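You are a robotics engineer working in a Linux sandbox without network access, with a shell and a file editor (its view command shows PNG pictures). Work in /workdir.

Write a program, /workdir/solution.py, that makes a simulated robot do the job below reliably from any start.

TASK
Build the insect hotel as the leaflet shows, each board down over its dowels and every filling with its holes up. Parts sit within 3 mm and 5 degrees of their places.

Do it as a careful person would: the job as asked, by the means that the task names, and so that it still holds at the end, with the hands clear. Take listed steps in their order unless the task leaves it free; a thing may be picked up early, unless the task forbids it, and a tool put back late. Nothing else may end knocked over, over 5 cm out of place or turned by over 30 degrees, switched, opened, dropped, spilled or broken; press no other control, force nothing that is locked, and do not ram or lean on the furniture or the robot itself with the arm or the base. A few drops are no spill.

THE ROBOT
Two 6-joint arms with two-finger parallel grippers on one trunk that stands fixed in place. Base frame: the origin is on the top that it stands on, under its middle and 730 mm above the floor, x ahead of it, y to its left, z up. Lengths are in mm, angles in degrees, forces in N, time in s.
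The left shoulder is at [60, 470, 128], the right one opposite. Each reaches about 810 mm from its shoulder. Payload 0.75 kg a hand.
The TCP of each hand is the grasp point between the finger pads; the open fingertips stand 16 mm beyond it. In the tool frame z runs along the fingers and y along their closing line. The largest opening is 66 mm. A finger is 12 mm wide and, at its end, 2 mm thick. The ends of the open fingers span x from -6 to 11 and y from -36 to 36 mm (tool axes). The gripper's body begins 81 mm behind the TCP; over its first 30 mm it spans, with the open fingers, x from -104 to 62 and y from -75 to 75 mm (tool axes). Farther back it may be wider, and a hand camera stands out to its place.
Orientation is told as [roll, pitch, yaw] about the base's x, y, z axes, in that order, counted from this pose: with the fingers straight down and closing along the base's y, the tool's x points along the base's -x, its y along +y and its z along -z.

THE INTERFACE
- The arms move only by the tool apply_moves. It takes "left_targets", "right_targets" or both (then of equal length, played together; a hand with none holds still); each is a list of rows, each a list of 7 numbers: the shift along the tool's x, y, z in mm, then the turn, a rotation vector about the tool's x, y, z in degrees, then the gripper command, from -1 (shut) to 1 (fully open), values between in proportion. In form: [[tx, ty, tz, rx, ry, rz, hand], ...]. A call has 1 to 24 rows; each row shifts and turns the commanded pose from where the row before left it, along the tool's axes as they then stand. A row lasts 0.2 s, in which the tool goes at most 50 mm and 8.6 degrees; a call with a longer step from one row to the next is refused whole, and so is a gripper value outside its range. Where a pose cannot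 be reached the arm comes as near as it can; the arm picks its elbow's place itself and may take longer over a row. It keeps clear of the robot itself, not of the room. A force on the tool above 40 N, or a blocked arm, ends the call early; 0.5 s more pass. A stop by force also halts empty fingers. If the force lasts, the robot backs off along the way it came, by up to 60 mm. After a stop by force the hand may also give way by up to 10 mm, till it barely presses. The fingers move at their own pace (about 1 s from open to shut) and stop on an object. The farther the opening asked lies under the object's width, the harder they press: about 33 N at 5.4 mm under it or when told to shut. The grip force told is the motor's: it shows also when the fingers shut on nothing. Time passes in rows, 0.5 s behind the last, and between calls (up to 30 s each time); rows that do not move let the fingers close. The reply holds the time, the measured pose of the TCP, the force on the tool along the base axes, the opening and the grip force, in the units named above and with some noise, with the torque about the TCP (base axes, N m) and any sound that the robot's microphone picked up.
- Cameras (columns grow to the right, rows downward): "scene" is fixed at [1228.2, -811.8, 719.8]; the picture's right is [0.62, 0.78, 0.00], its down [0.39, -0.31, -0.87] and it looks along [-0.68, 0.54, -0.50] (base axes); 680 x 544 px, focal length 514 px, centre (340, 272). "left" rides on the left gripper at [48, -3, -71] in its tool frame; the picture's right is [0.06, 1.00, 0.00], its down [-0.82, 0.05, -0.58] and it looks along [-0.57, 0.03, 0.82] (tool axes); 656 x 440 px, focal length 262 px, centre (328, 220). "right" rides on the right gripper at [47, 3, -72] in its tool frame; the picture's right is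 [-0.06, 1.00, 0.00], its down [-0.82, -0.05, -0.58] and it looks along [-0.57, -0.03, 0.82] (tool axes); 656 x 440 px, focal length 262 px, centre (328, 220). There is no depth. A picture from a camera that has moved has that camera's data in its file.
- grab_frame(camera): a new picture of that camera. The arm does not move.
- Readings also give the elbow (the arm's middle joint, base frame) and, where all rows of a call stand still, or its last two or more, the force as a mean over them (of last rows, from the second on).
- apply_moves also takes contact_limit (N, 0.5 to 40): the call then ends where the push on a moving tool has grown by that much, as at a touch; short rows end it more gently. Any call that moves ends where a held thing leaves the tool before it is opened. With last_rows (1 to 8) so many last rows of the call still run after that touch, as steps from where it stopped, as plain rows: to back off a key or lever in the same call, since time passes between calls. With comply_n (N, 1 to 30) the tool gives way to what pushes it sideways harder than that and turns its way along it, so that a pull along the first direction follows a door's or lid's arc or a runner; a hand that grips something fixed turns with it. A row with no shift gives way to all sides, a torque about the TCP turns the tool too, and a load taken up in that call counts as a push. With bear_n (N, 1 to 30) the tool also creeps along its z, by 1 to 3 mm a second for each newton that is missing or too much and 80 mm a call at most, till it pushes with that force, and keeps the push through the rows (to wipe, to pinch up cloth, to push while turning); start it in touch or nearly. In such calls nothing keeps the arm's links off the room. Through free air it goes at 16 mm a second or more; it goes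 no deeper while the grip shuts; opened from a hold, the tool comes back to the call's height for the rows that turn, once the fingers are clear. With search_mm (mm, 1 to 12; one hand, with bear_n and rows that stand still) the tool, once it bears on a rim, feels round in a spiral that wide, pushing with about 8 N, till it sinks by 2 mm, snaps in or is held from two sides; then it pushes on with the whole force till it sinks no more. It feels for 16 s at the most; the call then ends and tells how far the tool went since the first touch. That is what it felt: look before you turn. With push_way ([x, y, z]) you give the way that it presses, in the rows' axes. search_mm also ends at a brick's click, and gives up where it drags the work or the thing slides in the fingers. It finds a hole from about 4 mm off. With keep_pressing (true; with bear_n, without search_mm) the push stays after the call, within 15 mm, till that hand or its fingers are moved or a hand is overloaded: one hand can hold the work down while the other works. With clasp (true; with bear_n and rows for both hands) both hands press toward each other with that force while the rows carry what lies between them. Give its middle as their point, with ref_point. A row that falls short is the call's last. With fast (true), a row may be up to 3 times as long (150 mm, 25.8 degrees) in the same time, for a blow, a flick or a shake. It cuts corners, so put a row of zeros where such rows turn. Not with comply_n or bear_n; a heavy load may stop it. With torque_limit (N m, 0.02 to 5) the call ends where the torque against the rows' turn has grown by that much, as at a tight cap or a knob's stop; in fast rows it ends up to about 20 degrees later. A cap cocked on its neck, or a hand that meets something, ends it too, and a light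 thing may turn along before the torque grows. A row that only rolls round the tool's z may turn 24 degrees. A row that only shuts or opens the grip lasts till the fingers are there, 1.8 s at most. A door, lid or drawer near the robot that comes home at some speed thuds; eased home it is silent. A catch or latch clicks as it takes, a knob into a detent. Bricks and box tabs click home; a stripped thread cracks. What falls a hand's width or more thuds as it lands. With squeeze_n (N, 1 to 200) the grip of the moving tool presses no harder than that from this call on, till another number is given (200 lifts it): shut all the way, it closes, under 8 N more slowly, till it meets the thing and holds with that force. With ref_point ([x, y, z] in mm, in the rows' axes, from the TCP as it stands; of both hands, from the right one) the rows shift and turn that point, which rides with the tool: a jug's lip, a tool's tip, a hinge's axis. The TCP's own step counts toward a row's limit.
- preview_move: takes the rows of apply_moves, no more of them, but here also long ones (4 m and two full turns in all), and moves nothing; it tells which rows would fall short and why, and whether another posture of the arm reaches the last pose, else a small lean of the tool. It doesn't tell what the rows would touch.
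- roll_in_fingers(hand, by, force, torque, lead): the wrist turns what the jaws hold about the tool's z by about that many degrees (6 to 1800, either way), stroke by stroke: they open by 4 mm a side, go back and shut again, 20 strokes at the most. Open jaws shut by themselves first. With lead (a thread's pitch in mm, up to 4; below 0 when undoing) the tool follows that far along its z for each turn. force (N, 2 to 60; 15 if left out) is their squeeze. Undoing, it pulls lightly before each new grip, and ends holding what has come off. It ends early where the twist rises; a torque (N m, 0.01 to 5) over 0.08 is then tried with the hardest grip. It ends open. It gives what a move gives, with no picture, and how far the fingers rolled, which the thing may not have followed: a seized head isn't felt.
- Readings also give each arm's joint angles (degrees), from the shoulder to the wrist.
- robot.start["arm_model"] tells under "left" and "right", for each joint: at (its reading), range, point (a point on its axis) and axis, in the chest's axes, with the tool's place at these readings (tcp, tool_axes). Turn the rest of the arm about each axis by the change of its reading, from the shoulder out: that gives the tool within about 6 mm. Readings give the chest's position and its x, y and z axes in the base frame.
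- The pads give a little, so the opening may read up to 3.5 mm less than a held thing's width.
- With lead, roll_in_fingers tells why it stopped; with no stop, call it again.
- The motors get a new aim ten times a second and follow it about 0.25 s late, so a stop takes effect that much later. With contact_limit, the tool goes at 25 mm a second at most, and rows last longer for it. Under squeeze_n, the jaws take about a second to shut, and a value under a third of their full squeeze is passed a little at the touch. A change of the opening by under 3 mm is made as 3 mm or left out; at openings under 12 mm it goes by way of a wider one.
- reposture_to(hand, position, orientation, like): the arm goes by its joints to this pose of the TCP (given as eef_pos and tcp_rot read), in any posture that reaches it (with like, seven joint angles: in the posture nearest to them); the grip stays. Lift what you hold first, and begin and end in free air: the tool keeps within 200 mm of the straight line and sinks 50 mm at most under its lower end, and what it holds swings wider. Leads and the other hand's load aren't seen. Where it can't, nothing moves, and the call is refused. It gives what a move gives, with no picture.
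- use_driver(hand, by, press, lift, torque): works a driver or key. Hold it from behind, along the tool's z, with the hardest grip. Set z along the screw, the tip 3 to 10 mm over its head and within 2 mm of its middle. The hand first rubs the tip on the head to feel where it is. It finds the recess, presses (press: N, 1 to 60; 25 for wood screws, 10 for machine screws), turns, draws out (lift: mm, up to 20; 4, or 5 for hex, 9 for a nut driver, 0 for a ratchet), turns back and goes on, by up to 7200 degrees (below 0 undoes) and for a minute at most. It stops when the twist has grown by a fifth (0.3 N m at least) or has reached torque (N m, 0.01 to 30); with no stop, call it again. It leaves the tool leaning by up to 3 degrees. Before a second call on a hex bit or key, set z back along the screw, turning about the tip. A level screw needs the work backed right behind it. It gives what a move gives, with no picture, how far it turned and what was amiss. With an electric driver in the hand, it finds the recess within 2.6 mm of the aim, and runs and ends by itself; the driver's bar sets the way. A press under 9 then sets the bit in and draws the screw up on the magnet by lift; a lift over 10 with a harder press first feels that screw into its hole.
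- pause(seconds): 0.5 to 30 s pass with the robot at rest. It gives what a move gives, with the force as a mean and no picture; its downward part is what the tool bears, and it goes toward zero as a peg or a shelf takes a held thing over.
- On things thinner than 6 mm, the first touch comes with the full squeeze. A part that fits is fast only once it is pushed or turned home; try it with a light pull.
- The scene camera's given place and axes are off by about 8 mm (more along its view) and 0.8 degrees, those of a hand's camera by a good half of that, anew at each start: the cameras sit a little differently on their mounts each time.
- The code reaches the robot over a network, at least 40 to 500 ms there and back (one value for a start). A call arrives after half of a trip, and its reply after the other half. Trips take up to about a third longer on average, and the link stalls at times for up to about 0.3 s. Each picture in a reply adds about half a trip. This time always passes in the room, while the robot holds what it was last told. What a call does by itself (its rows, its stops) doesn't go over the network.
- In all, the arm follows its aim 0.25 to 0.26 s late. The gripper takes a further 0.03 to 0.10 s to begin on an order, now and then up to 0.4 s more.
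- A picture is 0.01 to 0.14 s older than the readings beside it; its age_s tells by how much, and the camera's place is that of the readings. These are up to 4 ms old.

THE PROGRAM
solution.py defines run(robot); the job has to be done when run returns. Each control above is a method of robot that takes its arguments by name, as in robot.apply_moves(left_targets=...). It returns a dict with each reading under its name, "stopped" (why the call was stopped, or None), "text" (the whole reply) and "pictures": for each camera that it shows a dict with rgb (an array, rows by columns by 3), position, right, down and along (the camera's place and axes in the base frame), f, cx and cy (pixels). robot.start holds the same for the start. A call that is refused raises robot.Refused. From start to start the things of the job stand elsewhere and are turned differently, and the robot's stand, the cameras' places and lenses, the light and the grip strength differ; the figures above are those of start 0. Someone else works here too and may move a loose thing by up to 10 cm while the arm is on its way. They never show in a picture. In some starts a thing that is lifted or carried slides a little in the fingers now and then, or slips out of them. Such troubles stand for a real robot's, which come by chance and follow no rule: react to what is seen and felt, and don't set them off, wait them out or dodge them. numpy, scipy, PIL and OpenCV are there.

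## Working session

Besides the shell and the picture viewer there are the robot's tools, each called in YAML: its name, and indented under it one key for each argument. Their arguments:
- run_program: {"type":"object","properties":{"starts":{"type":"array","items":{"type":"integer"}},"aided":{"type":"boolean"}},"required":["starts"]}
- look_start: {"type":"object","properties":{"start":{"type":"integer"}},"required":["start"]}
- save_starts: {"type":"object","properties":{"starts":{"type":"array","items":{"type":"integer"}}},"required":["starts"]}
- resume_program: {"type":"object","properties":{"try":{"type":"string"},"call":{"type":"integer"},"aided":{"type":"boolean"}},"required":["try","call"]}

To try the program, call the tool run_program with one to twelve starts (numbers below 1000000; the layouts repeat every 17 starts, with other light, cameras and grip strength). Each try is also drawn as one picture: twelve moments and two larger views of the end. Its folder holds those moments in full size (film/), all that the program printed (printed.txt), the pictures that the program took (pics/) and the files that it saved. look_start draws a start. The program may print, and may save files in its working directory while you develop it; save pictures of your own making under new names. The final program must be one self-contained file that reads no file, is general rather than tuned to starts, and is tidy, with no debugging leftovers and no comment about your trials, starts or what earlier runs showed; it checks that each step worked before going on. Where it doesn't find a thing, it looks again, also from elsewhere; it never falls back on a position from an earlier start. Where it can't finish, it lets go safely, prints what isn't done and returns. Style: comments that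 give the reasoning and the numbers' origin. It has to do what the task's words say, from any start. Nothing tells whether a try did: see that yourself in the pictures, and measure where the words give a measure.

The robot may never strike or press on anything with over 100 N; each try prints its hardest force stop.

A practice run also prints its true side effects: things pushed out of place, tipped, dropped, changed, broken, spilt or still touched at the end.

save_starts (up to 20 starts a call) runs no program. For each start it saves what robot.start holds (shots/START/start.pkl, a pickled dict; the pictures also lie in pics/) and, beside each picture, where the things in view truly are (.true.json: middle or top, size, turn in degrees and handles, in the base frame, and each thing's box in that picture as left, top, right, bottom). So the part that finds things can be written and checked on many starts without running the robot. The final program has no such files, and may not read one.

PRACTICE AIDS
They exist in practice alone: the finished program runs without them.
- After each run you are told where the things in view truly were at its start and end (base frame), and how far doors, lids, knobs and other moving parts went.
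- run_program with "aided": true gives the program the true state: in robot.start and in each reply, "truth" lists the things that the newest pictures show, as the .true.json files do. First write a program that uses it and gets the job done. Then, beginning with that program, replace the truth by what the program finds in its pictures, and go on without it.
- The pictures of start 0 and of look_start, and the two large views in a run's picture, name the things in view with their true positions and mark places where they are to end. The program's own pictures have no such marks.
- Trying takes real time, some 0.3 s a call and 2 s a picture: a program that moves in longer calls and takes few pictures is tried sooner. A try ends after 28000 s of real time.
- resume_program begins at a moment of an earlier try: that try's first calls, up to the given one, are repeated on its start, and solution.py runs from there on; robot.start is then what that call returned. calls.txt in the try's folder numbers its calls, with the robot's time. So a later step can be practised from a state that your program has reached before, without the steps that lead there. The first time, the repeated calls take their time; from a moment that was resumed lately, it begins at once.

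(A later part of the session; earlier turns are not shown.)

```bash
cd /workdir; cat src/30_vision.py src/35_parts.py
```

```text
# ---------------------------------------------------------------------------------------------
# Seeing: models of the things are fitted to the edges in the hand cameras' pictures
# ---------------------------------------------------------------------------------------------

def tint(rgb):
    """Two colour ratios and a lightly weighted brightness, as logarithms: shade moves only the last."""
    log = np.log(np.asarray(rgb, np.float32) + 6)
    return np.stack([log[..., 0] - log[..., 1], log[..., 1] - log[..., 2], 0.3 * log[..., 1]], -1)


# Typical colours of upward faces; each camera's cast is taken off by way of the bench top.
PAINT = {name: tint(rgb) for name, rgb in {
    'bench': (190, 163, 118), 'mat': (95, 108, 118), 'card': (205, 200, 190), 'back': (128, 82, 60),
    'pine': (220, 190, 135), 'red': (185, 70, 55), 'green': (70, 115, 70), 'block': (200, 150, 93),
    'brick': (195, 104, 72), 'sleeve': (175, 131, 80), 'cane': (135, 115, 68), 'bark': (65, 50, 38),
    'grain': (222, 192, 133), 'finger': (45, 44, 44)}.items()}


def unlike(tints, paint):
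    """Distance from a paint in the colour ratios, in units of their usual scatter."""
    ratios = (PAINT[paint] if isinstance(paint, str) else paint)[:2]
    return norm(tints[..., :2] - ratios, axis=-1) / (0.04 + 0.1 * norm(ratios))


def strokes(a, b, step, least=1):
    """Evenly spaced points of a segment, each with the segment's direction."""
    a, b = np.array(a, float), np.array(b, float)
    n = max(least, round(norm(b - a) / step))
    return [(a + (b - a) * (i + 0.5) / n, unit(b - a)) for i in range(n)]


class Solid:
    """A convex body: its bounding planes, their colours and points along its edges."""

    def __init__(self, points, paint, top=None, step=4.0, least=1):
        hull = ConvexHull(points)
        self.points = hull.points[hull.vertices]
        self.centre = self.points.mean(0)
        self.radius = norm(self.points - self.centre, axis=1).max()
        self.planes = hull.equations[np.unique(hull.equations.round(4), axis=0, return_index=True)[1]]
        self.tints = np.where(abs(self.planes[:, 2:3]) > 0.99, PAINT[top or paint], PAINT[paint])
        edges = []
        for f, corners in enumerate(hull.simplices):
            for k, g in enumerate(hull.neighbors[f]):
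                n1, n2 = hull.equations[[f, g], :3]
                if g > f and n1 @ n2 < 0.9999:
                    edges += [(*s, n1, n2) for s in strokes(*hull.points[np.delete(corners, k)], step, least)]
        self.edges = np.array(edges)


def prism(outline, z0, z1, paint, **options):
    return Solid([(x, y, z) for x, y in outline for z in (z0, z1)], paint, **options)


def rectangle(length, width):
    return np.array([(1, 1), (-1, 1), (-1, -1), (1, -1)]) * [length / 2, width / 2]


def circle(radius, n, centre=(0, 0)):
    a = np.arange(n) * 2 * np.pi / n
    return radius * np.c_[np.cos(a), np.sin(a)] + centre


class Shape:
    """Solids, the middles of holes in a top or bottom, and drawn edges: (point, direction, normal, change of tint)."""

    def __init__(self, solids, drawn=(), holes=()):
        self.solids, self.holes = solids, np.reshape(holes, (-1, 3))
        self.foot = np.array([p for s in solids[:1] for p in s.points if p[2] < 1])
        self.extent = max([norm(s.points, axis=1).max() for s in solids], default=0)
        self.drawn = np.array(drawn).reshape(-1, 4, 3)
        self.edges = np.concatenate([s.edges for s in solids] + [np.zeros((0, 4, 3))])


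class Thing:
    def __init__(self, shape, T, kind=None):
        self.shape, self.T, self.kind = shape, T, kind


def depth_in(things, points, reach=30):
    """How deep each point lies in the things; negative outside them, and told only within reach."""
    deepest = np.full(len(points), -float(reach))
    for thing in things:
        local = place(inv(thing.T), points)
        for solid in thing.shape.solids:
            near = norm(local - solid.centre, axis=1) < solid.radius + reach
            if near.any():
                depth = -(local[near] @ solid.planes[:, :3].T + solid.planes[:, 3]).max(1)
                deepest[near] = np.maximum(deepest[near], depth)
    return deepest


def sample(image, uv):
    if not len(uv):
        return np.zeros(uv.shape[:-1] + image.shape[2:])
    grid = uv.astype(np.float32).reshape(len(uv), -1, 2)
    found = cv2.remap(image, grid, None, cv2.INTER_LINEAR, borderMode=cv2.BORDER_REPLICATE)
    return found.reshape(uv.shape[:-1] + image.shape[2:])


class View:
    """A picture with the true place of its camera and the part of it that the fingers hide."""

    def __init__(self, picture, T, balance=0.0):
        self.rgb = np.asarray(picture['rgb'], np.float32)
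        self.f, self.c = picture['f'], np.array([picture['cx'], picture['cy']]) - 0.5
        self.T, self.balance = T, balance
        self.hidden = np.zeros(self.rgb.shape[:2], np.uint8)
        # Beyond the bench's edge, things stand against the pale floor and not against wood.
        tints = tint(cv2.blur(self.rgb, (3, 3))) - balance
        pale = (unlike(tints, 'card') < 2.6) & (tints[..., 2] > PAINT['bench'][2] - 0.15)
        self.pale = cv2.dilate(cv2.erode(np.float32(pale), np.ones((3, 3))), np.ones((11, 11)))

    def hide(self, points):
        uv = np.clip(self.project(points)[0], -5000, 5000)
        outline = cv2.convexHull(uv.round().astype(np.int32))
        cv2.fillConvexPoly(self.hidden, outline, 1)
        cv2.polylines(self.hidden, [outline], True, 1, 7)

    def project(self, points):
        q = place(inv(self.T), points)
        return self.c + self.f * q[..., :2] / np.maximum(q[..., 2:], 1.0), q[..., 2]

    def shows(self, uv, depth):
        h, w = self.hidden.shape
        inside = (depth > 12) & (uv > 3).all(-1) & (uv < [w - 4, h - 4]).all(-1)
        at = np.where(inside[..., None], uv, 0).round().astype(int)
        return inside & (self.hidden[at[..., 1], at[..., 0]] == 0)

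    def cast(self, things, uv):
        """Depth and tint that the model predicts at these pixels."""
        rays = np.c_[(uv - self.c) / self.f, np.ones(len(uv))] @ self.T[:3, :3].T
        depth = self.T[2, 3] / np.maximum(-rays[:, 2], 1e-3)
        colour = np.where(sample(self.pale, uv)[:, None] > 0.5, PAINT['card'], PAINT['bench'])
        for thing in things:
            eye, local = place(inv(thing.T), self.T[:3, 3]), rays @ thing.T[:3, :3]
            ways = unit(local)
            for solid in thing.shape.solids:
                to = solid.centre - eye
                near = np.flatnonzero(to @ to - (ways @ to)**2 < solid.radius**2)
                slope = local[near] @ solid.planes[:, :3].T
                t = -(solid.planes[:, :3] @ eye + solid.planes[:, 3]) / np.where(abs(slope) < 1e-9, 1e-9, slope)
                enter = np.where(slope < 0, t, -1e9)
                face, enter = enter.argmax(1), enter.max(1)
                hit = (enter < np.where(slope < 0, 1e9, t).min(1)) & (enter > 0) & (enter < depth[near])
                depth[near[hit]] = enter[hit]
                # The light comes from above: a wall is about a third darker than a top.
                shade = 0.12 * (solid.planes[face[hit], :3] @ thing.T[2, :3] - 1)
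                colour[near[hit]] = solid.tints[face[hit]] + np.outer(shade, Z)
        return depth, colour

    def marks(self, thing, others, faint=False):
        """The thing's edge points that should show, if asked the faint ones too: model point, pixel, normal, change of tint."""
        edges, drawn = thing.shape.edges, thing.shape.drawn
        eye = place(inv(thing.T), self.T[:3, 3])
        least, most = np.sort((unit(eye - edges[:, :1]) * edges[:, 2:]).sum(2)).T
        # The edges of a face that is seen edge-on fall together, and only the nearest of them counts.
        sharp = (edges[:, 2] * edges[:, 3]).sum(1) < 0.6
        edges = edges[np.where(sharp, most > 0.08, (least <= 0) & (most > 0))]
        drawn = drawn[(unit(eye - drawn[:, 0]) * drawn[:, 2]).sum(1) > 0.3]
        both = np.concatenate([edges, drawn])
        uv, depth = self.project(place(thing.T, both[:, 0]))
        keep = np.flatnonzero(self.shows(uv, depth))
        both, uv, depth = both[keep], uv[keep], depth[keep]
        along = unit(self.project(place(thing.T, both[:, 0] + 0.1 * both[:, 1]))[0] - uv)
        across = along[:, ::-1] * [1, -1]
        far, colour = self.cast([thing, *others], np.concatenate([uv, uv + 1.5 * across, uv - 1.5 * across]))
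        colour = colour.reshape(3, -1, 3)
        change = np.where((keep < len(edges))[:, None], colour[1] - colour[2], both[:, 3])
        far = far.reshape(3, -1)
        if faint:
            # Of two like faces, one behind the other, the farther is mostly in shade.
            like = (norm(change, axis=1) < 0.05) & (abs(far[2] - far[1]) > 10)
            change[like] = np.outer(np.sign(far[2] - far[1])[like], 0.05 * Z)
        good = (far[0] > depth - 0.7) & (norm(change, axis=1) > 0.04)
        return both[good, 0], uv[good], across[good], change[good]

    def holes(self, thing, others):
        """For each hole that should show, whether it is darker than the face around it."""
        holes = thing.shape.holes
        facing = unit(place(inv(thing.T), self.T[:3, 3]) - holes)[:, 2] * np.where(holes[:, 2] > 1, 1, -1)
        ring = np.pad(np.r_[circle(1.5, 4), circle(5.3, 8)], ((0, 0), (0, 1)))
        uv, depth = self.project(place(thing.T, holes[:, None] + ring))
        # A hole has to be some pixels across to be told.
        keep = self.shows(uv, depth).all(1) & (5 * facing * self.f / np.maximum(depth[:, 0], 1) > 1.8)
        if not keep.any():
            return np.zeros(0, bool)
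        light = np.sort(sample(self.rgb, uv[keep]).sum(2)[:, :4])[:, 0], sample(self.rgb, uv[keep]).sum(2)[:, 4:]
        free = self.cast(others, uv[keep, 0])[0] > depth[keep, 0] - 1
        return (light[0] < 0.75 * np.median(light[1], 1))[free]

    def edges(self, uv, across, change, reach, doubt):
        """The places on a line across each mark, and how well each is an edge with the expected change of tint.

        Between like colours shade may upset the expectation; there any sharp step counts too, by the share doubt.
        """
        t = np.arange(-reach - 4, reach + 4.01, 0.5)
        line = uv[:, None] + t[None, :, None] * across[:, None]
        along = (across[:, ::-1] * [1, -1])[:, None]
        profile = np.mean([sample(self.rgb, line + k * along) for k in ((-2, -1, 0, 1, 2) if doubt else (-1, 0, 1))], 0)
        tints, light = tint(profile), np.log(profile.sum(2) + 30)
        step = tints[:, 12:-4] - tints[:, 4:-12]
        slope = norm(profile[:, 8:-6] - profile[:, 6:-8], axis=2)
        before, slope, after = slope[:, :-2], slope[:, 1:-1], slope[:, 2:]
        agree = np.clip((unit(step) * unit(change)[:, None]).sum(2), 0, 1)**2
        size = norm(step, axis=2) / norm(change, axis=1)[:, None] + 1e-6
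        size = np.clip(np.minimum(size, 3 / size), 0, 1)
        # A step over 4 px, less the even slope that its surroundings have; wood grain stays under 4 %.
        sharp = abs(2 * (light[:, 12:-4] - light[:, 4:-12]) - (light[:, 16:] - light[:, :-16]))
        alike = np.clip(1.5 - norm(change[:, :2], axis=1, keepdims=True) / 0.2, 0, 1)
        match = np.maximum(agree * size, doubt * alike * np.clip(sharp / 0.04 - 0.5, 0, 1.5))
        places = t[8:-8] + 0.25 * (after - before) / np.maximum(2 * slope - before - after, 1e-3)
        peak = (slope >= before) & (slope >= after)
        return np.where(peak, places, t[8:-8]), peak * np.sqrt(slope) * match

    def seek(self, uv, across, change, radius, doubt=0.0):
        """For each mark, how far across it the best edge lies, and its score; 0.8 is good enough."""
        places, score = self.edges(uv, across, change, radius, doubt)
        score = score * np.exp(-0.5 * (places / radius)**2)
        best = np.arange(len(uv)), score.argmax(1)
        return places[best], score[best]


def credit(score):
    """What an edge is worth as evidence: about 1 for a clear one."""
    return 1.5 * score / (score + 2)


class Fit:
    """Fits a thing's pose to its edges in some views.

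    spread says how far the pose may be off, along and about its own axes. The result is the pose T,
    its information matrix, the number of marks that should show, those found, their share and their worth.
    """

    def __init__(self, thing, views, others, spread, radii=(8, 4, 2.5, 2), prior=None, doubt=0.0):
        others = [o for o in others if o is not thing]
        prior = thing.T if prior is None else prior
        trial, pull = Thing(thing.shape, thing.T), np.diag(1 / np.square(spread))
        self.T, self.info, self.count, self.share, self.worth = thing.T, np.zeros((6, 6)), 0, 0.0, 0.0
        self.found = np.zeros((0, 3))
        for radius in radii:
            found, scores, self.count = [], [], 0
            for view in views:
                points, uv, across, change = view.marks(trial, others, doubt > 0)
                if len(points):
                    t, score = view.seek(uv, across, change, radius, doubt)
                    ok = score > 0.8
                    scores.append(score[ok])
                    found.append((view, points[ok], (uv + t[:, None] * across)[ok], across[ok]))
                    self.count += len(points)
            if not found:
                return
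            for scale in np.array([0.5, 0.25, 0.25]) * radius:
                miss, slopes = (np.concatenate(part) for part in zip(*(self.misses(trial.T, *f) for f in found)))
                # Neighbouring marks share their errors, so each counts as good to 0.6 px only.
                weights = credit(np.concatenate(scores)) / (1 + (miss / scale)**2) / max(0.6, scale)**2
                self.info = slopes.T @ (weights[:, None] * slopes)
                push = slopes.T @ (weights * miss) + pull @ offset(trial.T, prior)
                trial.T = nudged(trial.T, np.linalg.solve(self.info + pull, push))
        self.found = np.concatenate([points for _, points, *_ in found])[abs(miss) < 1.0]
        self.T, self.share = trial.T, len(self.found) / self.count
        self.worth = 0.6**2 * weights.sum() - 0.3 * self.count

    @staticmethod
    def misses(T, view, points, uv, across):
        seen, depth = view.project(place(T, points))
        pulled = np.c_[across * view.f, -(across * (seen - view.c)).sum(1)] / depth[:, None]
        pulled = pulled @ view.T[:3, :3].T @ T[:3, :3]
        return ((uv - seen) * across).sum(1), np.c_[pulled, np.radians(np.cross(points, pulled))]


# ---------------------------------------------------------------------------------------------
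# The kit. Sizes were measured on the parts; each shape has its origin in the middle of its foot.
# The hotel's frame lies under the middle cross board, on the bench, with y towards the gable.
# ---------------------------------------------------------------------------------------------

THICK = 12.0            # of all boards; the dowels stand as high again
MAT = 9.0               # the height of the two mats on which the parts stand
RACK, TRAY = rectangle(256, 286), rectangle(256, 256)
BOARDS = {'side': (131.4, 55, 'pine'), 'cross': (118, 55, 'pine'), 'divider': (52, 55, 'pine'),
          'ceiling': (144, 55, 'red'), 'long roof': (130.2, 64, 'green'), 'short roof': (117.5, 64, 'green')}
# The leaflet's steps 2 to 6, in their order: the places of the boards.
WALLS = [*[('side', flat(x, -6, 90, THICK)) for x in (-66, 66)],
         *[('cross', flat(0, y, 0, THICK)) for y in (-66, 0)],
         *[('divider', flat(0, y, 90, THICK)) for y in (-33, 33)],
         ('ceiling', flat(0, 66, 0, THICK)),
         ('long roof', flat(-41.7, 111.9, 45, THICK)), ('short roof', flat(46.25, 107.35, -45, THICK))]
# Steps 7 to 10. The four cells are 54 mm square; the log has 2 mm to spare all round in the gable.
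FILLINGS = [*[('block', flat(x, x, 0, THICK)) for x in (-33, 33)],
            *[('brick', flat(-33, 33 + y, 0, THICK)) for y in (13.5, -13.5)],
            *[('reeds', flat(33 + x, -33 + y, 0, THICK)) for x in (-13.5, 13.5) for y in (-13.5, 13.5)],
            ('log', flat(0, 102.5, 0, THICK))]
GOALS = WALLS + FILLINGS
BETWEEN = ('cross', 'divider', 'block', 'brick', 'reeds', 'log')       # these go in between walls
BASE = [[(-79.4, -77.8), (79.4, -77.8), (79.4, 69.5), (-79.4, 69.5)],
        [(-79.9, 52), (79.9, 52), (97.6, 69.5), (0, 167.4), (-97.6, 69.5)]]
BASE_OUTLINE = np.array([BASE[0][0], BASE[0][1], *BASE[1][1:], BASE[1][0]])
MIDDLE = np.array([0, 32, 0])       # of the smallest circle round the back board


def dowels(kind, T):
    """A board's two dowels stand 13 mm from its ends."""
    return place(T, np.outer([-1, 1], X) * (BOARDS[kind][0] / 2 - 13))[:, :2]


def dowel(at):
    rings = ((3.1, THICK), (3.1, 21.7), (1.9, 2 * THICK))
    return Solid([(*p, z) for r, z in rings for p in circle(r, 12, at)], 'pine')


def grid(xs, ys, z):
    return [(x, y, z) for x in xs for y in ys]


SIZES = {kind: np.array([length, THICK, height]) for kind, (length, height, _) in BOARDS.items()}
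SIZES.update(block=np.array([53.0, 53, 50]), brick=np.array([53.0, 26, 50]),
             reeds=np.array([26.0, 26, 50]), log=np.array([57.0, 57, 50]))
ROUND = ('reeds', 'log')
SHAPES = {kind: Shape([prism(rectangle(length, THICK), 0, height, paint, step=3)],
                      holes=np.c_[dowels(kind, np.eye(4)), [0, 0]])
          for kind, (length, height, paint) in BOARDS.items()}
SHAPES.update(
    block=Shape([prism(rectangle(53, 53), 0, 50, 'block', step=3)], holes=grid((-16.5, 0, 16.5), (-16.5, 0, 16.5), 50)),
    brick=Shape([prism(rectangle(53, 26), 0, 50, 'brick', step=3)], holes=grid((-18.2, -6.1, 6.1, 18.2), (-5.5, 5.5), 50)),
    reeds=Shape([prism(circle(13, 20), 0, 50, 'sleeve', top='cane', step=3)]),
    # The log's bark is 2 mm thick, so its bright top is a little smaller than the log.
    log=Shape([Solid([(*p, z) for r, z in ((28.5, 0.7), (28.5, 47.5), (26.3, 50)) for p in circle(r, 32)],
                     'bark', 'grain', 3.5)], holes=[(0, 0, 50)]))


def drilled(kind, radii):
    """A filling with the rims of its holes, which show from near by."""
    shape = SHAPES[kind]
    holes = [50 * Z] if kind in ROUND else shape.holes
    return Shape(shape.solids, [(hole + radius * np.r_[way, 0], np.cross(Z, np.r_[way, 0]), Z, (0.05, 0.1, -0.4))
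                                for hole, radius in zip(holes, radii) for way in circle(1, 8)], shape.holes)


def shaded(kind):
    """A board in the fingers: the hand's shade makes its top darker than its sides.

    Its short edges tell how it has swung, so they get as many marks as the long ones.
    """
    length, height, paint = BOARDS[kind]
    solid = prism(rectangle(length, THICK), 0, height, paint, step=5, least=10)
    solid.tints = solid.tints - np.outer(solid.planes[:, 2] > 0.5, 0.18 * Z)
    return Shape([solid])


DRILLED = dict(block=drilled('block', [3, 4, 3, 4, 4, 4, 3, 4, 3]), brick=drilled('brick', [2.7] * 8),
               reeds=drilled('reeds', [3]), log=drilled('log', [3.7]))
IN_HAND = {kind: shaded(kind) for kind in BOARDS} | DRILLED
# In its cell the outline of a block or brick is not to be told from the rims of the walls, but its holes are.
BUILT_IN = SHAPES | DRILLED | {kind: Shape([], DRILLED[kind].drawn) for kind in ('block', 'brick')}


def moved(solid, T):
    copy = Solid.__new__(Solid)
    copy.points, copy.centre = place(T, solid.points), place(T, solid.centre)
    copy.radius, copy.tints = solid.radius, solid.tints
    normals = solid.planes[:, :3] @ T[:3, :3].T
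    copy.planes = np.c_[normals, solid.planes[:, 3] - normals @ T[:3, 3]]
    copy.edges = solid.edges @ T[:3, :3].T + np.outer([1, 0, 0, 0], T[:3, 3])
    return copy


def bare_dowels(built):
    return [at for kind, T in WALLS[len(built):] for at in dowels(kind, T)]


def hotel_shape(built):
    """The back board with the parts that are built in, and the dowels that are still bare."""
    solids = [prism(outline, 0, THICK, 'back') for outline in BASE]
    solids += [moved(solid, part.T) for part in built for solid in part.shape.solids]
    return Shape(solids + [dowel(at) for at in bare_dowels(built)])


BARE = hotel_shape([])
# The leaflet is a 420 x 300 mm card that leans back by 30 degrees on two gussets, over a flap on the bench.
LEAN = rot('Y', -30) @ Z
CARD = [y * Y + h * LEAN + t * (rot('Y', -30) @ X) for y in (-210, 210) for h in (0, 300) for t in (0, -3)]
FOOTPRINT = rectangle(190, 420) - [95, 0]
GUSSETS = [p + y * Y for p in (-3 * X, -180 * X, 234 * LEAN) for y in (-127, 127)]
LEAFLET = Shape([Solid(CARD, 'card', step=10), Solid(GUSSETS, 'card', step=50), prism(FOOTPRINT, 0, 2, 'card', step=50)])

# A finger, with y counted from its inner face: the three straight edges that its camera sees
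# against the room, and two hulls that cover all of it.
FINGER_EDGES = [[(8.33, 2.19, 16.73), (16.85, 17.83, -22.92)], [(-1.43, 0, 16.68), (8.22, 0, 16.56)],
                [(-18.04, 4.25, -33.96), (-1.33, 0, 16.86)]]
FINGER_HULLS = [[(8.3, 0, 16.7), (8.3, 2.2, 16.7), (-1.4, 0, 16.8), (-1.4, 2.2, 16.8), (20, 4.4, -39),
                 (20, 23.5, -37), (-23.5, 5.5, -50), (-20, 24, -50)],
                [(20, 4.4, -39), (23, 28, -40), (21, 34, -52), (12, 95, -56), (-40, 95, -50), (-40, 5.5, -56)]]


def both_fingers(points, gap):
    return [(np.array(points) + gap / 2 * Y) * (1, side, 1) for side in (1, -1)]


def finger_edges(gap):
    drawn = []
    for edge in FINGER_EDGES:
        for side, ends in zip((1, -1), both_fingers(edge, gap)):
            drawn += [(p, d, unit(MOUNT['left'][:3, 3] - p), side * np.array([0.05, 0.08, 0.3]))
                      for p, d in strokes(*ends, 2.0)]
    return Shape([], drawn)


class Stance:
    """A way in which a part rests: the patch of it that shows from above, and the poses that look so."""

    def __init__(self, kind, R):
        size, solid = SIZES[kind], SHAPES[kind].solids[0]
        length, width, height = abs(R @ size)
        self.kind, self.upright = kind, R[2, 2] > 0.5
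        self.outline, self.height, self.period = rectangle(length, width), height, 180
        self.tint = solid.tints[(solid.planes[:, :3] @ R[2]).argmax()]
        if kind in ROUND and self.upright:
            self.outline, self.period = circle(length / 2, 12), 1
        elif kind in ROUND:
            self.height = height / 2
        rest = pose(height / 2 * Z - R @ (size[2] / 2 * Z), R)
        if self.upright:
            self.rests = [rest, pose(height * Z, rot('X', 180))]
        else:
            self.rests = [flat(0, 0, yaw) @ rest for yaw in range(0, 360, 90 if abs(length - width) < 5 else 180)]


def flips(kind):
    """The poses, in a part's own frame, at which it looks nearly the same but for its holes."""
    size, turns = SIZES[kind], [rot('X', 180), *(rot(axis, angle) for axis in 'XY' for angle in (90, -90))]
    middle = pose(size[2] / 2 * Z)
    return [middle @ pose(R=R) @ inv(middle) for R in turns if abs(abs(R @ size) - size).max() < 4]


STANCES = [Stance(kind, R) for kind, size in SIZES.items()
           for R in [np.eye(3), rot('YZ', (90, 90)), rot('Y', 90)][:2 if size[0] == size[1] else 3]]
```

```bash
cd /workdir; cat src/40_find.py; cat w/dev.py w/e5.py w/mk.sh
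```

```text
# ---------------------------------------------------------------------------------------------
# Finding things anywhere: the pictures are laid flat at the height of a thing's top, where that
# top has its true outline and the same place in all of them.
# ---------------------------------------------------------------------------------------------

class Plan:
    """A square patch of the bench as a grid; columns run along x and rows along y."""

    def __init__(self, centre, span, cell):
        self.cell, self.corner = cell, np.array(centre[:2], float) - span
        steps = np.arange(0, 2 * span, cell)
        self.xy = np.dstack(np.meshgrid(steps, steps)) + self.corner

    def tints(self, view, z):
        uv, depth = view.project(np.dstack([self.xy, np.full(self.xy.shape[:2], z)]))
        return tint(sample(view.rgb, uv)) - np.float32(view.balance), view.shows(uv, depth)

    def cells(self, xy):
        return (np.asarray(xy)[..., :2] - self.corner) / self.cell


def colour_cast(view, centre):
    """The commonest colour around the work, nearest to that of wood, is the bench's."""
    tints, seen = Plan(centre, 350, 4).tints(view, 0)
    tints, mode = tints[seen], PAINT['bench']
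    for width in [0.12] * 4 + [0.04] * 8:
        weights = np.exp(-0.5 * (norm(tints[:, :2] - mode[:2], axis=1) / width)**2) + 1e-12
        mode = np.average(tints, 0, weights)
    return mode - PAINT['bench']


def evidence(plan, views, stance, ground):
    """Maps of how surely each cell has the colour of this top, and an edge of it facing each of 16 ways."""
    paint, z, inside, edges, count = stance.tint, ground + stance.height, 0, 0, 0.5
    # A flat top is lit better than what lies beside it; the other tops are darker than the bench.
    light = 20 if stance.kind not in ROUND or paint[2] > PAINT['bench'][2] else -10
    ways = circle(1, 16).astype(np.float32)
    for view in views:
        tints, seen = plan.tints(view, z)
        seen = cv2.erode(seen.astype(np.uint8), np.ones((3, 3))).astype(np.float32)
        distance = unlike(cv2.GaussianBlur(tints, (0, 0), 0.7), paint)
        field = cv2.GaussianBlur(light * tints[..., 2] - np.minimum(distance, 4), (0, 0), 0.8)
        slope = np.dstack([cv2.Sobel(field, cv2.CV_32F, *d) for d in ((1, 0), (0, 1))]) / -8
        size = norm(slope, axis=2, keepdims=True) + 1e-6
        edges = edges + seen[..., None] * np.minimum(size / 0.3, 1) * np.maximum(slope @ ways.T / size, 0)**6
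        inside = inside + seen * np.exp(-0.5 * (distance / 1.5)**2)
        count = count + seen
    return inside / count, np.moveaxis(edges / count[..., None], 2, 0).copy()


def spot(plan, maps, stance, most):
    """The best matches of a stance's outline in the maps: (score, x, y, yaw)."""
    pad = int(norm(stance.outline, axis=1).max() / plan.cell) + 2
    inside, edges = np.pad(maps[0], pad), np.pad(maps[1], ((0, 0), (pad, pad), (pad, pad)))
    n = len(plan.xy)

    def read(image, point):
        column, row = np.round(point[:2] / plan.cell).astype(int) + pad
        return image[row:row + n, column:column + n]

    corners = np.c_[stance.outline, np.zeros(len(stance.outline))]
    sides = list(zip(corners, np.roll(corners, -1, 0)))
    best, best_yaw = np.zeros((n, n)), np.zeros((n, n))
    for yaw in np.arange(0, stance.period, 100 / pad):
        R, rim, fill = rot('z', yaw), 0, 0
        for a, b in sides:
            # All sides weigh alike, so that a board's short ends tell its length.
            marks = strokes(R @ a, R @ b, max(norm(b - a) / 6, 5))
            facing = edges[round((bearing(marks[0][1]) - 90) / 22.5) % 16]
            rim = rim + sum(read(facing, p) for p, _ in marks) / len(marks)
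            fill = fill + read(inside, R @ (0.35 * a + 0.35 * b)) + read(inside, R @ (0.45 * a + 0.1 * b))
        score = rim * fill / (2 * len(sides)**2)
        best_yaw[score > best] = yaw
        best = np.maximum(best, score)
    peaks = np.argwhere((best == cv2.dilate(best, np.ones((7, 7)))) & (best > 0.04))
    found = [(best[r, c], *plan.xy[r, c], best_yaw[r, c]) for r, c in peaks]
    return sorted(found, reverse=True)[:most]


def stamped(plan, votes, outline, yaws):
    """The poses, best first, at which an outline has the most votes inside and the fewest around it."""
    outline = np.pad(outline, ((0, 0), (0, 1)))
    middle, found = outline.mean(0), []
    half = int(norm(outline - middle, axis=1).max() / plan.cell) + 5
    for yaw in yaws:
        R, stamp = rot('z', yaw), np.zeros((2 * half + 1,) * 2, np.uint8)
        cv2.fillPoly(stamp, [(((outline - middle) @ R.T)[:, :2] / plan.cell + half).round().astype(np.int32)], 1)
        score = cv2.filter2D(votes, -1, 2.0 * stamp - cv2.dilate(stamp, np.ones((9, 9))), borderType=cv2.BORDER_CONSTANT)
        row, column = np.unravel_index(score.argmax(), score.shape)
        found.append((score.max(), flat(*plan.xy[row, column] - (R @ middle)[:2], yaw)))
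    peaks = [f for i, f in enumerate(found) if f[0] >= max(found[i - 1][0], found[(i + 1) % len(found)][0])]
    return [T for _, T in sorted(peaks, key=lambda f: -f[0])]


def find_base(view, centre):
    """The back board in a single picture whose camera may be some degrees off."""
    plan = Plan(centre, 330, 5)
    tints, seen = plan.tints(view, THICK)
    brown = (unlike(tints, 'back') < 1.6) & (tints[..., 2] < PAINT['bench'][2] - 0.08)
    fits = [Fit(Thing(BARE, T), [view], [], (30, 30, 30, 4, 4, 8), (14, 10, 6, 4, 2.5, 2))
            for T in stamped(plan, seen * (2.0 * brown - 1), BASE_OUTLINE, range(0, 360, 6))[:3]]
    return max(fits, key=lambda fit: fit.share * min(fit.count, 150))


def mat_votes(plan, views):
    """For each cell, from -1 where it shows the bench to 1 where it shows a blue-grey mat."""
    blue = bench = 0
    for view in views:
        tints, seen = plan.tints(view, MAT)
        blue = blue + (seen & (unlike(tints, 'mat') < 2.2) & (tints[..., 2] < PAINT['bench'][2]))
        bench = bench + (seen & (unlike(tints, 'bench') < 1.5))
    return (2 * blue - bench) / np.maximum(2 * blue + bench, 1)


def spot_mats(views, centre):
    """Roughly where the two mats lie, from the robot's right to its left."""
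    plan = Plan(centre, 560, 5)
    share = np.maximum(mat_votes(plan, views), 0)
    for view in views:
        # The boards hide much of their mat, so the green of the roof boards counts for it too.
        tints, seen = plan.tints(view, 40)
        share += 3 / len(views) * (seen & (unlike(tints, 'green') < 2.2))
    share = cv2.GaussianBlur(share, (0, 0), 20)
    share[norm(plan.xy - centre[:2], axis=2) > 450] = 0
    places = []
    for _ in range(2):
        places.append(np.r_[plan.xy[np.unravel_index(share.argmax(), share.shape)], 0])
        share[norm(plan.xy - places[-1][:2], axis=2) < 350] = -1
    return sorted(places, key=lambda p: p[1])


def find_mat(views, centre, outline):
    plan = Plan(centre, 300, 4)
    mat = Thing(Shape([prism(outline, 0, MAT, 'mat', step=8)]),
                stamped(plan, mat_votes(plan, views), outline, range(0, 180, 3))[0], 'mat')
    fit = Fit(mat, views, [], (6, 6, 0.1, 0.01, 0.01, 3), (10, 6, 4))
    mat.T = fit.T
    return mat if fit.share > 0.15 else None


def fit_fingers(picture, mount, gap):
    """How the camera truly sits on the tool, from the outline of the fingers."""
    high = pose(1000 * Z)
    view, fingers = View(picture, high @ mount), Thing(finger_edges(gap), high)
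    points, _, across, change = view.marks(fingers, [])
    light = cv2.GaussianBlur(tint(view.rgb)[..., 2], (0, 0), 2.5)
    slope = np.dstack([cv2.Sobel(light, cv2.CV_32F, *d) for d in ((1, 0), (0, 1))])
    sideways = np.arange(-10, 10.1, 0.8)
    shifts = np.stack(np.meshgrid(sideways, sideways, np.arange(-20, 21, 2)), -1).reshape(-1, 3) @ mount[:3, :3].T
    uv = view.project(place(high, points) + shifts[:, None])[0]
    score = np.clip((sample(slope, uv) * across).sum(2) * np.sign(change[:, 2]), -0.15, 0.15).mean(1)
    fingers.T = shifted(high, shifts[score.argmax()])
    fit = Fit(fingers, [view], [], (5, 5, 5, 0.4, 0.4, 0.4), (6, 4, 2.5), prior=high)
    fit.T = inv(view.T) @ fit.T
    return fit


def whitener(info, shift, angle):
    """Scales a twist to units of its error, given a fit's information and what the model leaves out."""
    covariance = inv(info + 1e-4 * np.eye(6)) + np.diag(np.repeat([shift, angle], 3)**2)
    return inv(np.linalg.cholesky(covariance))


def calibrate(arms, sightings, hotel):
    """Sets the arms' joint offsets and camera mounts so that all sightings of the hotel agree.

    A sighting is (arm, joint readings, the hotel's pose in the camera's frame, information).
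    Returns the hotel's pose.
    """
    scales = [whitener(info, 0.5, 0.12) for *_, info in sightings]
    finger_scales = [whitener(arm.fingers.info, 0.1, 0.02) for arm in arms]

    def unpack(x):
        for arm, part in zip(arms, x[3:].reshape(-1, 12)):
            arm.offsets, arm.mount = part[:6], nudged(MOUNT[arm.side], part[6:])
        return flat(*x[:3])

    def misfits(x):
        T = unpack(x)
        rows = [scale @ offset(seen, inv(arm.pose_at(q) @ arm.mount) @ T)
                for (arm, q, seen, _), scale in zip(sightings, scales)]
        rows += [scale @ offset(arm.fingers.T, inv(arm.mount)) for arm, scale in zip(arms, finger_scales)]
        # The readings are some degrees off, the mounts some millimetres and tenths of a degree.
        return np.r_[np.ravel(rows), (x[3:].reshape(-1, 12) / ([2] * 6 + [2.6, 2.6, 5] + [0.35] * 3)).ravel()]

    x = np.r_[hotel[:2, 3], bearing(hotel[:, 0]),
              np.ravel([np.r_[arm.offsets, offset(MOUNT[arm.side], arm.mount)] for arm in arms])]
    return unpack(least_squares(misfits, x, loss='soft_l1', f_scale=2, max_nfev=25).x)


def overlap(a, b):
    """How far two things reach into each other."""
    def core(thing):
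        solid = thing.shape.solids[0]
        return place(thing.T, np.concatenate([solid.centre + k * (solid.edges[::3, 0] - solid.centre) for k in (0.5, 1)]))
    if norm(a.T[:2, 3] - b.T[:2, 3]) > a.shape.extent + b.shape.extent:
        return -100.0
    return max(depth_in([a], core(b)).max(), depth_in([b], core(a)).max())


def hole_worth(thing, views, others):
    """How well a part's holes show where they should. From afar they are easily missed, so one outweighs three."""
    dark = np.concatenate([view.holes(thing, others) for view in views])
    return 13 * dark.sum() - 3 * len(dark)


class Reading:
    """One explanation of what stands at a place, judged in each picture by its edges and its holes."""

    def __init__(self, kind, T, views, others):
        self.thing = thing = Thing(SHAPES[kind], T, kind)
        lean = 1.5 if kind in BOARDS else 5
        thing.T = Fit(thing, views, others, (4, 4, 3, lean, lean, 4), (5, 3, 2)).T
        # The cameras' places are a little off, each in its own way.
        fits = [Fit(thing, [view], others, (1, 1, 1, 0.3, 0.3, 0.3), (3, 2)) for view in views]
        found = np.concatenate([fit.found for fit in fits])
        self.count = sum(fit.count for fit in fits)
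        self.share = len(found) / max(self.count, 1)
        self.holes = hole_worth(thing, views, others)
        self.worth = 2 * len(found) - self.count + self.holes
        # Boards of a kind differ in nothing but their length, so both ends have to show.
        self.whole = all((found[:, 0] * end > 0.45 * SIZES[kind][0]).sum() > 3 for end in (1, -1)) or kind not in BOARDS
        foot = place(thing.T, thing.shape.solids[0].points)[:, 2].min()
        self.good = self.share > 0.6 and self.count > 25 and self.whole and -11 < foot < MAT + 10


def righted(reading, views, others):
    """The same reading turned over, if the holes then tell clearly better."""
    thing = reading.thing
    if reading.share < 0.35 or not len(thing.shape.holes):
        return reading
    options = [Reading(thing.kind, thing.T @ flip, views, others) for flip in flips(thing.kind) if reading.holes < 60]
    options = [option for option in options if option.holes > reading.holes + 4 and option.share > reading.share - 0.2]
    return max(options, key=lambda option: option.worth + option.holes, default=reading)


def readings(stance, T, views, others):
    """The best explanation by a stance: any way round, and if need be leaning, as on a mat's edge."""
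    options = [Reading(stance.kind, T @ stance.rests[0], views, others)]
    if stance.upright and stance.kind not in BOARDS and 0.3 < options[0].share < 0.85:
        options += [Reading(stance.kind, twisted(T, np.r_[0, 0, 0, T[:3, :2] @ way], place(T, stance.height * Z)), views, others)
                    for way in circle(14, 4)]
    return righted(max(options, key=lambda reading: reading.worth), views, others)


def survey(views, wanted, known, centre, span, stances=STANCES):
    """Finds up to wanted[kind] parts of each kind that are not among the known things."""
    plan, maps, guesses = Plan(centre, span, 2), {}, []
    mats = [thing for thing in known if thing.kind == 'mat']
    solid = [thing for thing in known if thing.kind != 'mat']
    for stance in stances:
        for ground in (0, MAT) if wanted.get(stance.kind) else ():
            key = tuple(stance.tint), ground + stance.height
            if key not in maps:
                maps[key] = evidence(plan, views, stance, ground)
            for score, x, y, yaw in spot(plan, maps[key], stance, 24):
                on_mat = depth_in(mats, [(x, y, MAT / 2)])[0] > 0 or depth_in(mats, place(
                    flat(x, y, yaw), np.c_[stance.outline, [MAT / 2] * len(stance.outline)])).mean() > 0
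                if not mats or on_mat == (ground > 0):
                    T = flat(x, y, yaw, ground)
                    guesses.append((score, stance, T, Thing(SHAPES[stance.kind], T @ stance.rests[0])))
    guesses = [g for g in sorted(guesses, key=lambda g: -g[0]) if all(overlap(g[3], thing) < 6 for thing in solid)]
    found, patience = [], 30
    while guesses and patience:
        # The best guess competes with those that would take its place.
        first = guesses[0]
        rivals = [g for g in guesses if g[0] > 0.5 * first[0] and overlap(g[3], first[3]) > 4][:5]
        guesses = [g for g in guesses[1:] if all(g is not rival for rival in rivals)]
        options = [readings(stance, T, views, found + known) for _, stance, T, _ in rivals]
        options = [r for r in options if r.good and all(overlap(r.thing, other) < 2.5 for other in found + solid)]
        if options:
            # Where the pictures leave it open, a part is taken to stand upright.
            reading = max(options, key=lambda r: r.worth + 0.15 * r.count * r.thing.T[2, 2])
            found.append(reading.thing)
            reading.thing.score = (first[0], reading.share, reading.count, reading.worth)
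            guesses = [g for g in guesses if overlap(g[3], reading.thing) < 4]
        patience -= not options
        if all(sum(thing.kind == kind for thing in found) >= n for kind, n in wanted.items()):
            break
    return found


def find_leaflet(views, guess, span, swing):
    """The pose, so near to a guess, at which the leaflet's outline has white inside and wood outside; and its score."""
    rims = []
    for way, depth in ((LEAN, 300), (-X, 190)):
        rims += [(y * Y + h * way, way * np.sign(1 - 2 * bool(h))) for y in np.linspace(-190, 190, 8) for h in (0, depth)]
        rims += [(y * Y + h * way, -np.sign(y) * Y) for y in (-210, 210) for h in np.arange(20, depth, 45)]
    points, inward = np.swapaxes(rims, 0, 1)
    maps = []
    for view in views:
        tints = cv2.GaussianBlur(tint(view.rgb), (0, 0), 1) - view.balance
        white = (unlike(tints, 'card') < 2.2) & (tints[..., 2] > PAINT['bench'][2] - 0.15)
        maps.append([cv2.GaussianBlur(np.float32(mask), (0, 0), 1.2) for mask in (white, unlike(tints, 'bench') < 1.5)])
    T = guess
    for reach, cell, angle, step, gap in ((span, 12, swing, 3, 15), (15, 3, 3, 1, 6 + span / 50)):
        spots, found = np.pad(Plan(T[:2, 3], reach, cell).xy.reshape(-1, 1, 2), ((0, 0), (0, 0), (0, 1))), []
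        for yaw in bearing(T[:, 0]) + np.arange(-angle, angle + 0.1, step):
            # Where the pictures tell nothing, the guess holds.
            score = -(norm(spots[:, 0] - guess[:3, 3], axis=1) + 3 * abs(wrap(yaw - bearing(guess[:, 0])))) * 5 / span
            for view, (white, wood) in zip(views, maps):
                (inner, depth), (outer, _) = (view.project(spots + place(flat(0, 0, yaw), points + k * inward)) for k in (gap, -gap))
                votes = sample(white, inner) * sample(wood, outer) - 0.5 * sample(wood, inner)
                score = score + (votes * view.shows(inner, depth)).sum(1)
            found.append((score.max(), flat(*spots[score.argmax(), 0, :2], yaw)))
        score, T = max(found, key=lambda f: f[0])
    return T, score


def scan(thing, views, others, spread, wide, doubt):
    """The best few of many poses around a thing's own, each drawn to the edges next to it.

    To be quick, the marks are taken to move in proportion to the twist.
    """
    reach, rows = 40, []
    for view in views:
        points, uv, across, change = view.marks(thing, others, doubt > 0)
        if len(points):
            rows.append((Fit.misses(thing.T, view, points, uv, across)[1], *view.edges(uv, across, change, reach, doubt)))
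    if not rows:
        return []
    slopes, places, score = map(np.concatenate, zip(*rows))
    marks, random, pull = np.arange(len(slopes)), np.random.default_rng(0), np.diag(0.6**2 / np.square(spread))
    twists = random.normal(size=(200, 6)) * np.geomspace(0.5, wide, 200)[:, None] * spread
    for radius in (8, 8, 4, 4, 2, 2, 1):
        near = np.arange(-2 * radius, 2 * radius + 1)
        windows = np.lib.stride_tricks.sliding_window_view(np.pad(score, ((0, 0), (2 * radius,) * 2)), len(near), 1)
        windows = windows * np.exp(-0.125 * (near / radius)**2)
        moves = twists @ slopes.T
        at = np.clip(2 * (moves + reach), 0, 4 * reach).round().astype(int)
        found = credit(windows.max(2)[marks, at])
        miss = places[marks, np.clip(at + near[windows.argmax(2)[marks, at]], 0, 4 * reach)] - moves
        weights = found / (1 + (2 * miss / radius)**2)
        info = np.einsum('kn,nij->kij', weights, slopes[:, :, None] * slopes[:, None], optimize=True) + pull
        twists += np.linalg.solve(info, ((weights * miss) @ slopes - twists @ pull)[..., None])[..., 0]
    worth, best = weights.sum(1) - surprise(twists, spread), []
    while len(best) < 2 and np.isfinite(worth.max()):
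        best.append(twists[worth.argmax()])
        worth[abs((twists - best[-1]) @ slopes.T).max(1) < 4] = -np.inf
    return [nudged(thing.T, twist) for twist in best]


def surprise(twists, spread):
    """How many marks it takes to believe that a thing has moved so."""
    return 1.5 * np.log(1 + np.square(twists / np.array(spread)).sum(-1))


def refit(thing, views, others, spread, wide=3, doubt=0.0):
    """Fits a thing near to where it is expected, without being caught by the first edges that it meets."""
    others = [o for o in others if o is not thing]
    fits = [Fit(Thing(thing.shape, T), views, others, spread, (4, 2.5, 2), doubt=doubt)
            for T in [thing.T, *scan(thing, views, others, spread, wide, doubt)]]
    return max(fits, key=lambda fit: fit.worth - surprise(offset(thing.T, fit.T), spread))


def hunt(thing, view, others):
    """Fits a large thing that may have been pushed some way across the bench."""
    others = [o for o in others if o is not thing]
    tints = cv2.GaussianBlur(tint(view.rgb), (0, 0), 2)
    shifts = np.pad(Plan((0, 0), 130, 5).xy.reshape(-1, 1, 2), ((0, 0), (0, 0), (0, 1)))
    found = []
    for yaw in range(-60, 61, 4):
        T = twisted(thing.T, np.r_[0, 0, 0, 0, 0, yaw], place(thing.T, thing.shape.solids[0].centre))
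        points, _, across, change = (part[::3] for part in view.marks(Thing(thing.shape, T), []))
        uv, depth = view.project(place(T, points) + shifts)
        if len(points):
            step = ((sample(tints, uv + 3 * across) - sample(tints, uv - 3 * across)) * unit(change)).sum(2)
            score = (np.clip(step, -0.15, 0.15) * view.shows(uv, depth)).sum(1)
            found.append((score.max(), shifted(T, shifts[score.argmax(), 0])))
    guesses = [thing.T] + [T for _, T in sorted(found, key=lambda f: -f[0])[:4]]
    fits = [Fit(Thing(thing.shape, T), [view], others, (8, 8, 3, 0.7, 0.7, 4), (10, 6, 3, 2)) for T in guesses]
    return max(fits, key=lambda fit: fit.share * min(fit.count, 150))

# ===== dev harness =====
import pickle,sys,types,os,time
np.set_printoptions(suppress=True,precision=1,linewidth=190)
_m=types.ModuleType(__name__);_m.__dict__.update(globals());sys.modules[__name__]=_m
LOG=None
def log(*a):
    global LOG
    if LOG is None: LOG=open('log.txt','w',buffering=1)
    _print(f'[{Spy.n} {Spy.t:.0f}s]',*a,file=LOG)
_print=print
NT=[0]
def print(*a):
    log('>>',*a)
    if a[0]!='RESULT' or VERBOSE: _print(*a)
    NT[0]+=a[0]=='TROUBLE'
    if a[0]=='TROUBLE' and not isinstance(a[-1],Trouble):
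        import traceback;_print(traceback.format_exc()[-600:])
    if NT[0]>=MAXT: NT[0]=-99;raise Halt()
class Halt(Exception): pass
VERBOSE=False
class Spy:
    n=0;t=0;last=None;said=set()
    def __init__(s,r): s.r=r;s.start=r.start;s.Refused=r.Refused
    def __getattr__(s,name):
        def f(**k):
            Spy.last=r=getattr(s.r,name)(**k);Spy.n+=1;Spy.t=r.get('clock',Spy.t)
            extra=[l for l in r['text'].split('\n') if not l.startswith(('left_','right_','clock','chest','taken')) and 'joints allow' not in l and l not in Spy.said];Spy.said.update(l for l in extra if 'hardest' in l)
            if r.get('stopped') or extra: log('TEXT',r.get('stopped'),extra)
            return r
        return f
    def __reduce__(s): return (int,())
_m.Spy=Spy
def overlay(v,things,others=()):
    im=np.clip(v.rgb,0,255).astype('u1').copy()
    for t in things:
        P,uv,ac,ch=v.marks(t,[o for o in [*things,*others] if o is not t],True)
        if len(P):
            d,ok=v.seek(uv,ac,ch,2,0.4);ok=ok>.8
            for u,g in zip(uv,ok&(abs(d)<1)): cv2.circle(im,tuple((u*16).round().astype(int)),12,(0,255,0) if g else (255,0,255),-1,cv2.LINE_AA,4)
    return im
_refit=refit;_k=[0]
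def refit(thing,views,others,spread,*a,**k):
    f=_refit(thing,views,others,spread,*a,**k);_k[0]+=1;name=f'{Spy.n:04d}_{_k[0]%10}'
    log('fit',name,thing.kind,offset(thing.T,f.T),f.count,round(f.share,2))
    os.makedirs('ov',exist_ok=True);cv2.imwrite(f'ov/{name}.jpg',overlay(views[-1],[Thing(thing.shape,f.T,thing.kind)],[o for o in others if o is not thing])[...,::-1])
    return f
_follow=Arm.follow
def follow(s,path,*a,**k):
    r=_follow(s,path,*a,**k);log(s.side[0],sys._getframe(1).f_code.co_name,len(path),s.T[:3,3].round(),'err',twist_to(s.pose_at(path[-1]),s.T),'dq',(100*(s.q-path[-1])).round().astype(int),'F',s.force,'op',s.opening,r or '');return r
Arm.follow=follow
SHOTS=[]
_view=Arm.view
def _snap(s,_o=Arm.snap):
    r=_o(s);SHOTS.append((Spy.n,s.side,r[1].copy(),r[2],s.pose_at(r[1]),s.mount.copy(),s.balance.copy()));pickle.dump(SHOTS,open('shots.pk','wb'));return r
Arm.snap=_snap
_sink=Arm.sink
def sink(s,depth,*a):
    T=s.T;r=_sink(s,depth,*a);log(s.side[0],'sink',round(depth,1),r,twist_to(T,s.T),'F',s.force);return r
Arm.sink=sink
_grip=Arm.grip
def grip(s,gap,**k): _grip(s,gap,**k);log(s.side[0],'grip',round(gap,1),s.opening)
Arm.grip=grip
_persist=Job.persist
def persist(s,step):
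    log('STEP',step.__name__,len(s.built));_persist(s,step);save(s)
    if step.__name__=='explore': _print('found',len(s.loose),dict(s.missing(SIZES)),len(s.mats))
    if len(s.built)>=globals().get('UPTO',99): raise Trouble('UPTO')
Job.persist=persist
_take=Job.take
def take(s,arm,part,g,k):
    G=GRIPS[part.kind];log('TAKE',part.kind,part.T[:3,3],part.T[:3,2],'grip',g,place(G.T[g],TIP),'way',(part.T@G.T[g])[:3,2],'skew',SKEWS[k],'fam',G.family[g]);_take(s,arm,part,g,k)
Job.take=take
_aim=Job.aim
def aim(s,arm,*a,**k):
    r=_aim(s,arm,*a,**k);kind,goal=GOALS[s.todo[0]];P=inv(s.hotel.T)@arm.T@arm.held.T
    log('AIM foot',P[:3,3]-goal[:3,3],'up',np.degrees(P[:2,2]),'yaw',round(wrap(bearing(P[:,0])-bearing(goal[:,0]),90),1),'max',round(r,1));return r
Job.aim=aim
def save(job):
    pickle.dump(job,open(f'ck{Spy.n:04d}.pk','wb'));log('CHECKPOINT',Spy.n)
def start(robot):
    spy=Spy(robot);_m.__dict__.update(globals());sys.modules[__name__]=_m
    if robot.start.get('clock',9)<0.1 and len(robot.start.get('pictures',{}))==3: return Job(spy),True
    job=pickle.load(open(RESUME,'rb'));job.robot=job.left.robot=job.right.robot=spy;Spy.n=int(RESUME[-7:-3])
    if not hasattr(job,'todo'): job.todo=list(range(len(job.built),18))
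    return job,False
def run(robot):
    job,new=start(robot);t0=time.process_time()
    try:
        if not new: job.leaflet.shape=LEAFLET
        job.build()
    except Trouble as e: _print('FAILED',e)
    except Halt: _print('HALT',len(job.built));return
    try: _print('END',len(job.built),job.finish(),'calls',Spy.n,'cpu',round(time.process_time()-t0))
    except Halt: _print('HALT in finish')
#!/bin/bash
# mk.sh experiment.py [checkpoint] [upto]
cd /workdir; cat src/*.py w/dev.py $1 > solution.py; echo "RESUME='/workdir/$2';UPTO=${3:-99};MAXT=${4:-2}" >> solution.py; python3 -m py_compile solution.py && echo ok
```

```bash
cd /workdir; grep -n "TEXT\|>>\|STEP" runs/029_start3/log.txt | cut -c1-400 | head -30; grep -n "^\[6[0-9] \|^\[7[0-9] " runs/029_start3/log.txt | cut -c1-220 | head -40; sed -n 60,72p runs/029_start3/calls.txt | cut -c1-300; ls runs/029_start3
```

```text
1:[0 0s] STEP prepare 0
38:[44 83s] STEP explore 0
50:[68 181s] TEXT None ['right hand out of reach, approached as far as the arm can: row 12 (row 12: joint 5 at its end (1 is at the shoulder); short by 20.0 mm and 3.0 degrees)']
51:[68 181s] >> TROUBLE 0 the right arm stopped: out of reach
59:[82 219s] TEXT None ['right hand out of reach, approached as far as the arm can: row 12 (row 12: joint 5 at its end (1 is at the shoulder); short by 16.0 mm and 2.0 degrees)']
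60:[82 219s] >> TROUBLE 0 the right arm stopped: out of reach
68:[96 256s] TEXT None ['right hand out of reach, approached as far as the arm can: row 12 (row 12: joint 5 at its end (1 is at the shoulder); short by 11.0 mm and 2.0 degrees)']
69:[96 256s] >> TROUBLE 0 the right arm stopped: out of reach
77:[110 294s] TEXT None ['right hand out of reach, approached as far as the arm can: row 12 (row 12: joint 5 at its end (1 is at the shoulder); short by 19.0 mm and 2.0 degrees)']
78:[110 294s] >> TROUBLE 0 the right arm stopped: out of reach
86:[124 332s] TEXT None ['right hand out of reach, approached as far as the arm can: row 12 (row 12: joint 5 at its end (1 is at the shoulder); short by 20.0 mm and 3.0 degrees)']
87:[124 332s] >> TROUBLE 0 the right arm stopped: out of reach
47:[60 127s] r travel 19 [ 492. -249.  241.] err [ 1.8 -2.6 -4.2 -0.9  0.8 -0.3] dq [-24  87 -58 -34  83 -21] F [-6.8 -0.9 -4.2] op 66.1 
48:[63 150s] r travel 22 [ 490. -208.  194.] err [-0.   1.2  1.   0.2 -0.2  0.2] dq [  7  -5  -9  15 -10 -13] F [-7.3 -1.2 -3.5] op 66.1 
49:[66 157s] r travel 24 [ 454. -143.  192.] err [-0.3  0.3 -0.7 -0.6 -0.2 -0. ] dq [ 27  22 -18 -60  25  17] F [-7.5 -4.5 -4.6] op 66.1 
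50:[68 181s] TEXT None ['right hand out of reach, approached as far as the arm can: row 12 (row 12: joint 5 at its end (1 is at the shoulder); short by 20.0 mm and 3.0 degrees)']
51:[68 181s] >> TROUBLE 0 the right arm stopped: out of reach
52:[69 182s] r rise 1 [ 431. -498.  314.] err [-3.3 -1.2  6.6 -0.1 -0.9 -0.1] dq [-19 -97  -5  -5   6 -14] F [ 4.6 -1.1 -0.2] op 66.1 
53:[70 185s] r travel 10 [ 430. -169.  203.] err [-7.5  1.9 -8.9 -0.8  2.5  0.3] dq [ 36  78  32  92 136  16] F [-6.2 -3.2 -3.1] op 66.1 
54:[72 190s] r travel 6 [ 483. -206.  214.] err [ 1.3  1.2  1.9  0.6 -0.5 -0.1] dq [ -8 -16  -4  32 -53   2] F [-7.2 -0.6 -3.8] op 66.1 
55:[74 196s] r travel 12 [ 421. -118.  213.] err [-0.8 -0.8  0.3 -0.9 -0.5 -0.1] dq [  42    0   -1 -107   35   31] F [-4.6 -3.7 -2.7] op 66.1 
56:[76 201s] r travel 6 [ 353. -233.  296.] err [-3.3 -2.6  3.9  1.2 -0.7  0.1] dq [ -32 -155  118   63  -94  -35] F [5.  1.8 3.5] op 66.1 
57:[78 206s] r travel 7 [ 452. -300.  287.] err [ 3.1  1.7 -5.2 -0.1  1.3  0. ] dq [ -6 144 -99  35  80  18] F [-6.5  1.4 -4.3] op 66.1 
60 127.2 s apply_moves
61 127.3 s grab_frame
62 149.3 s apply_moves
63 150.0 s apply_moves
64 150.1 s grab_frame
65 155.5 s apply_moves
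66 156.6 s apply_moves
67 156.7 s grab_frame
68 180.8 s apply_moves
69 181.9 s apply_moves
70 185.1 s apply_moves
71 185.2 s grab_frame
72 189.9 s apply_moves
calls.txt
ck0044.pk
film
film.png
log.txt
ov
pics
printed.txt
shots.pk
solution.py
```

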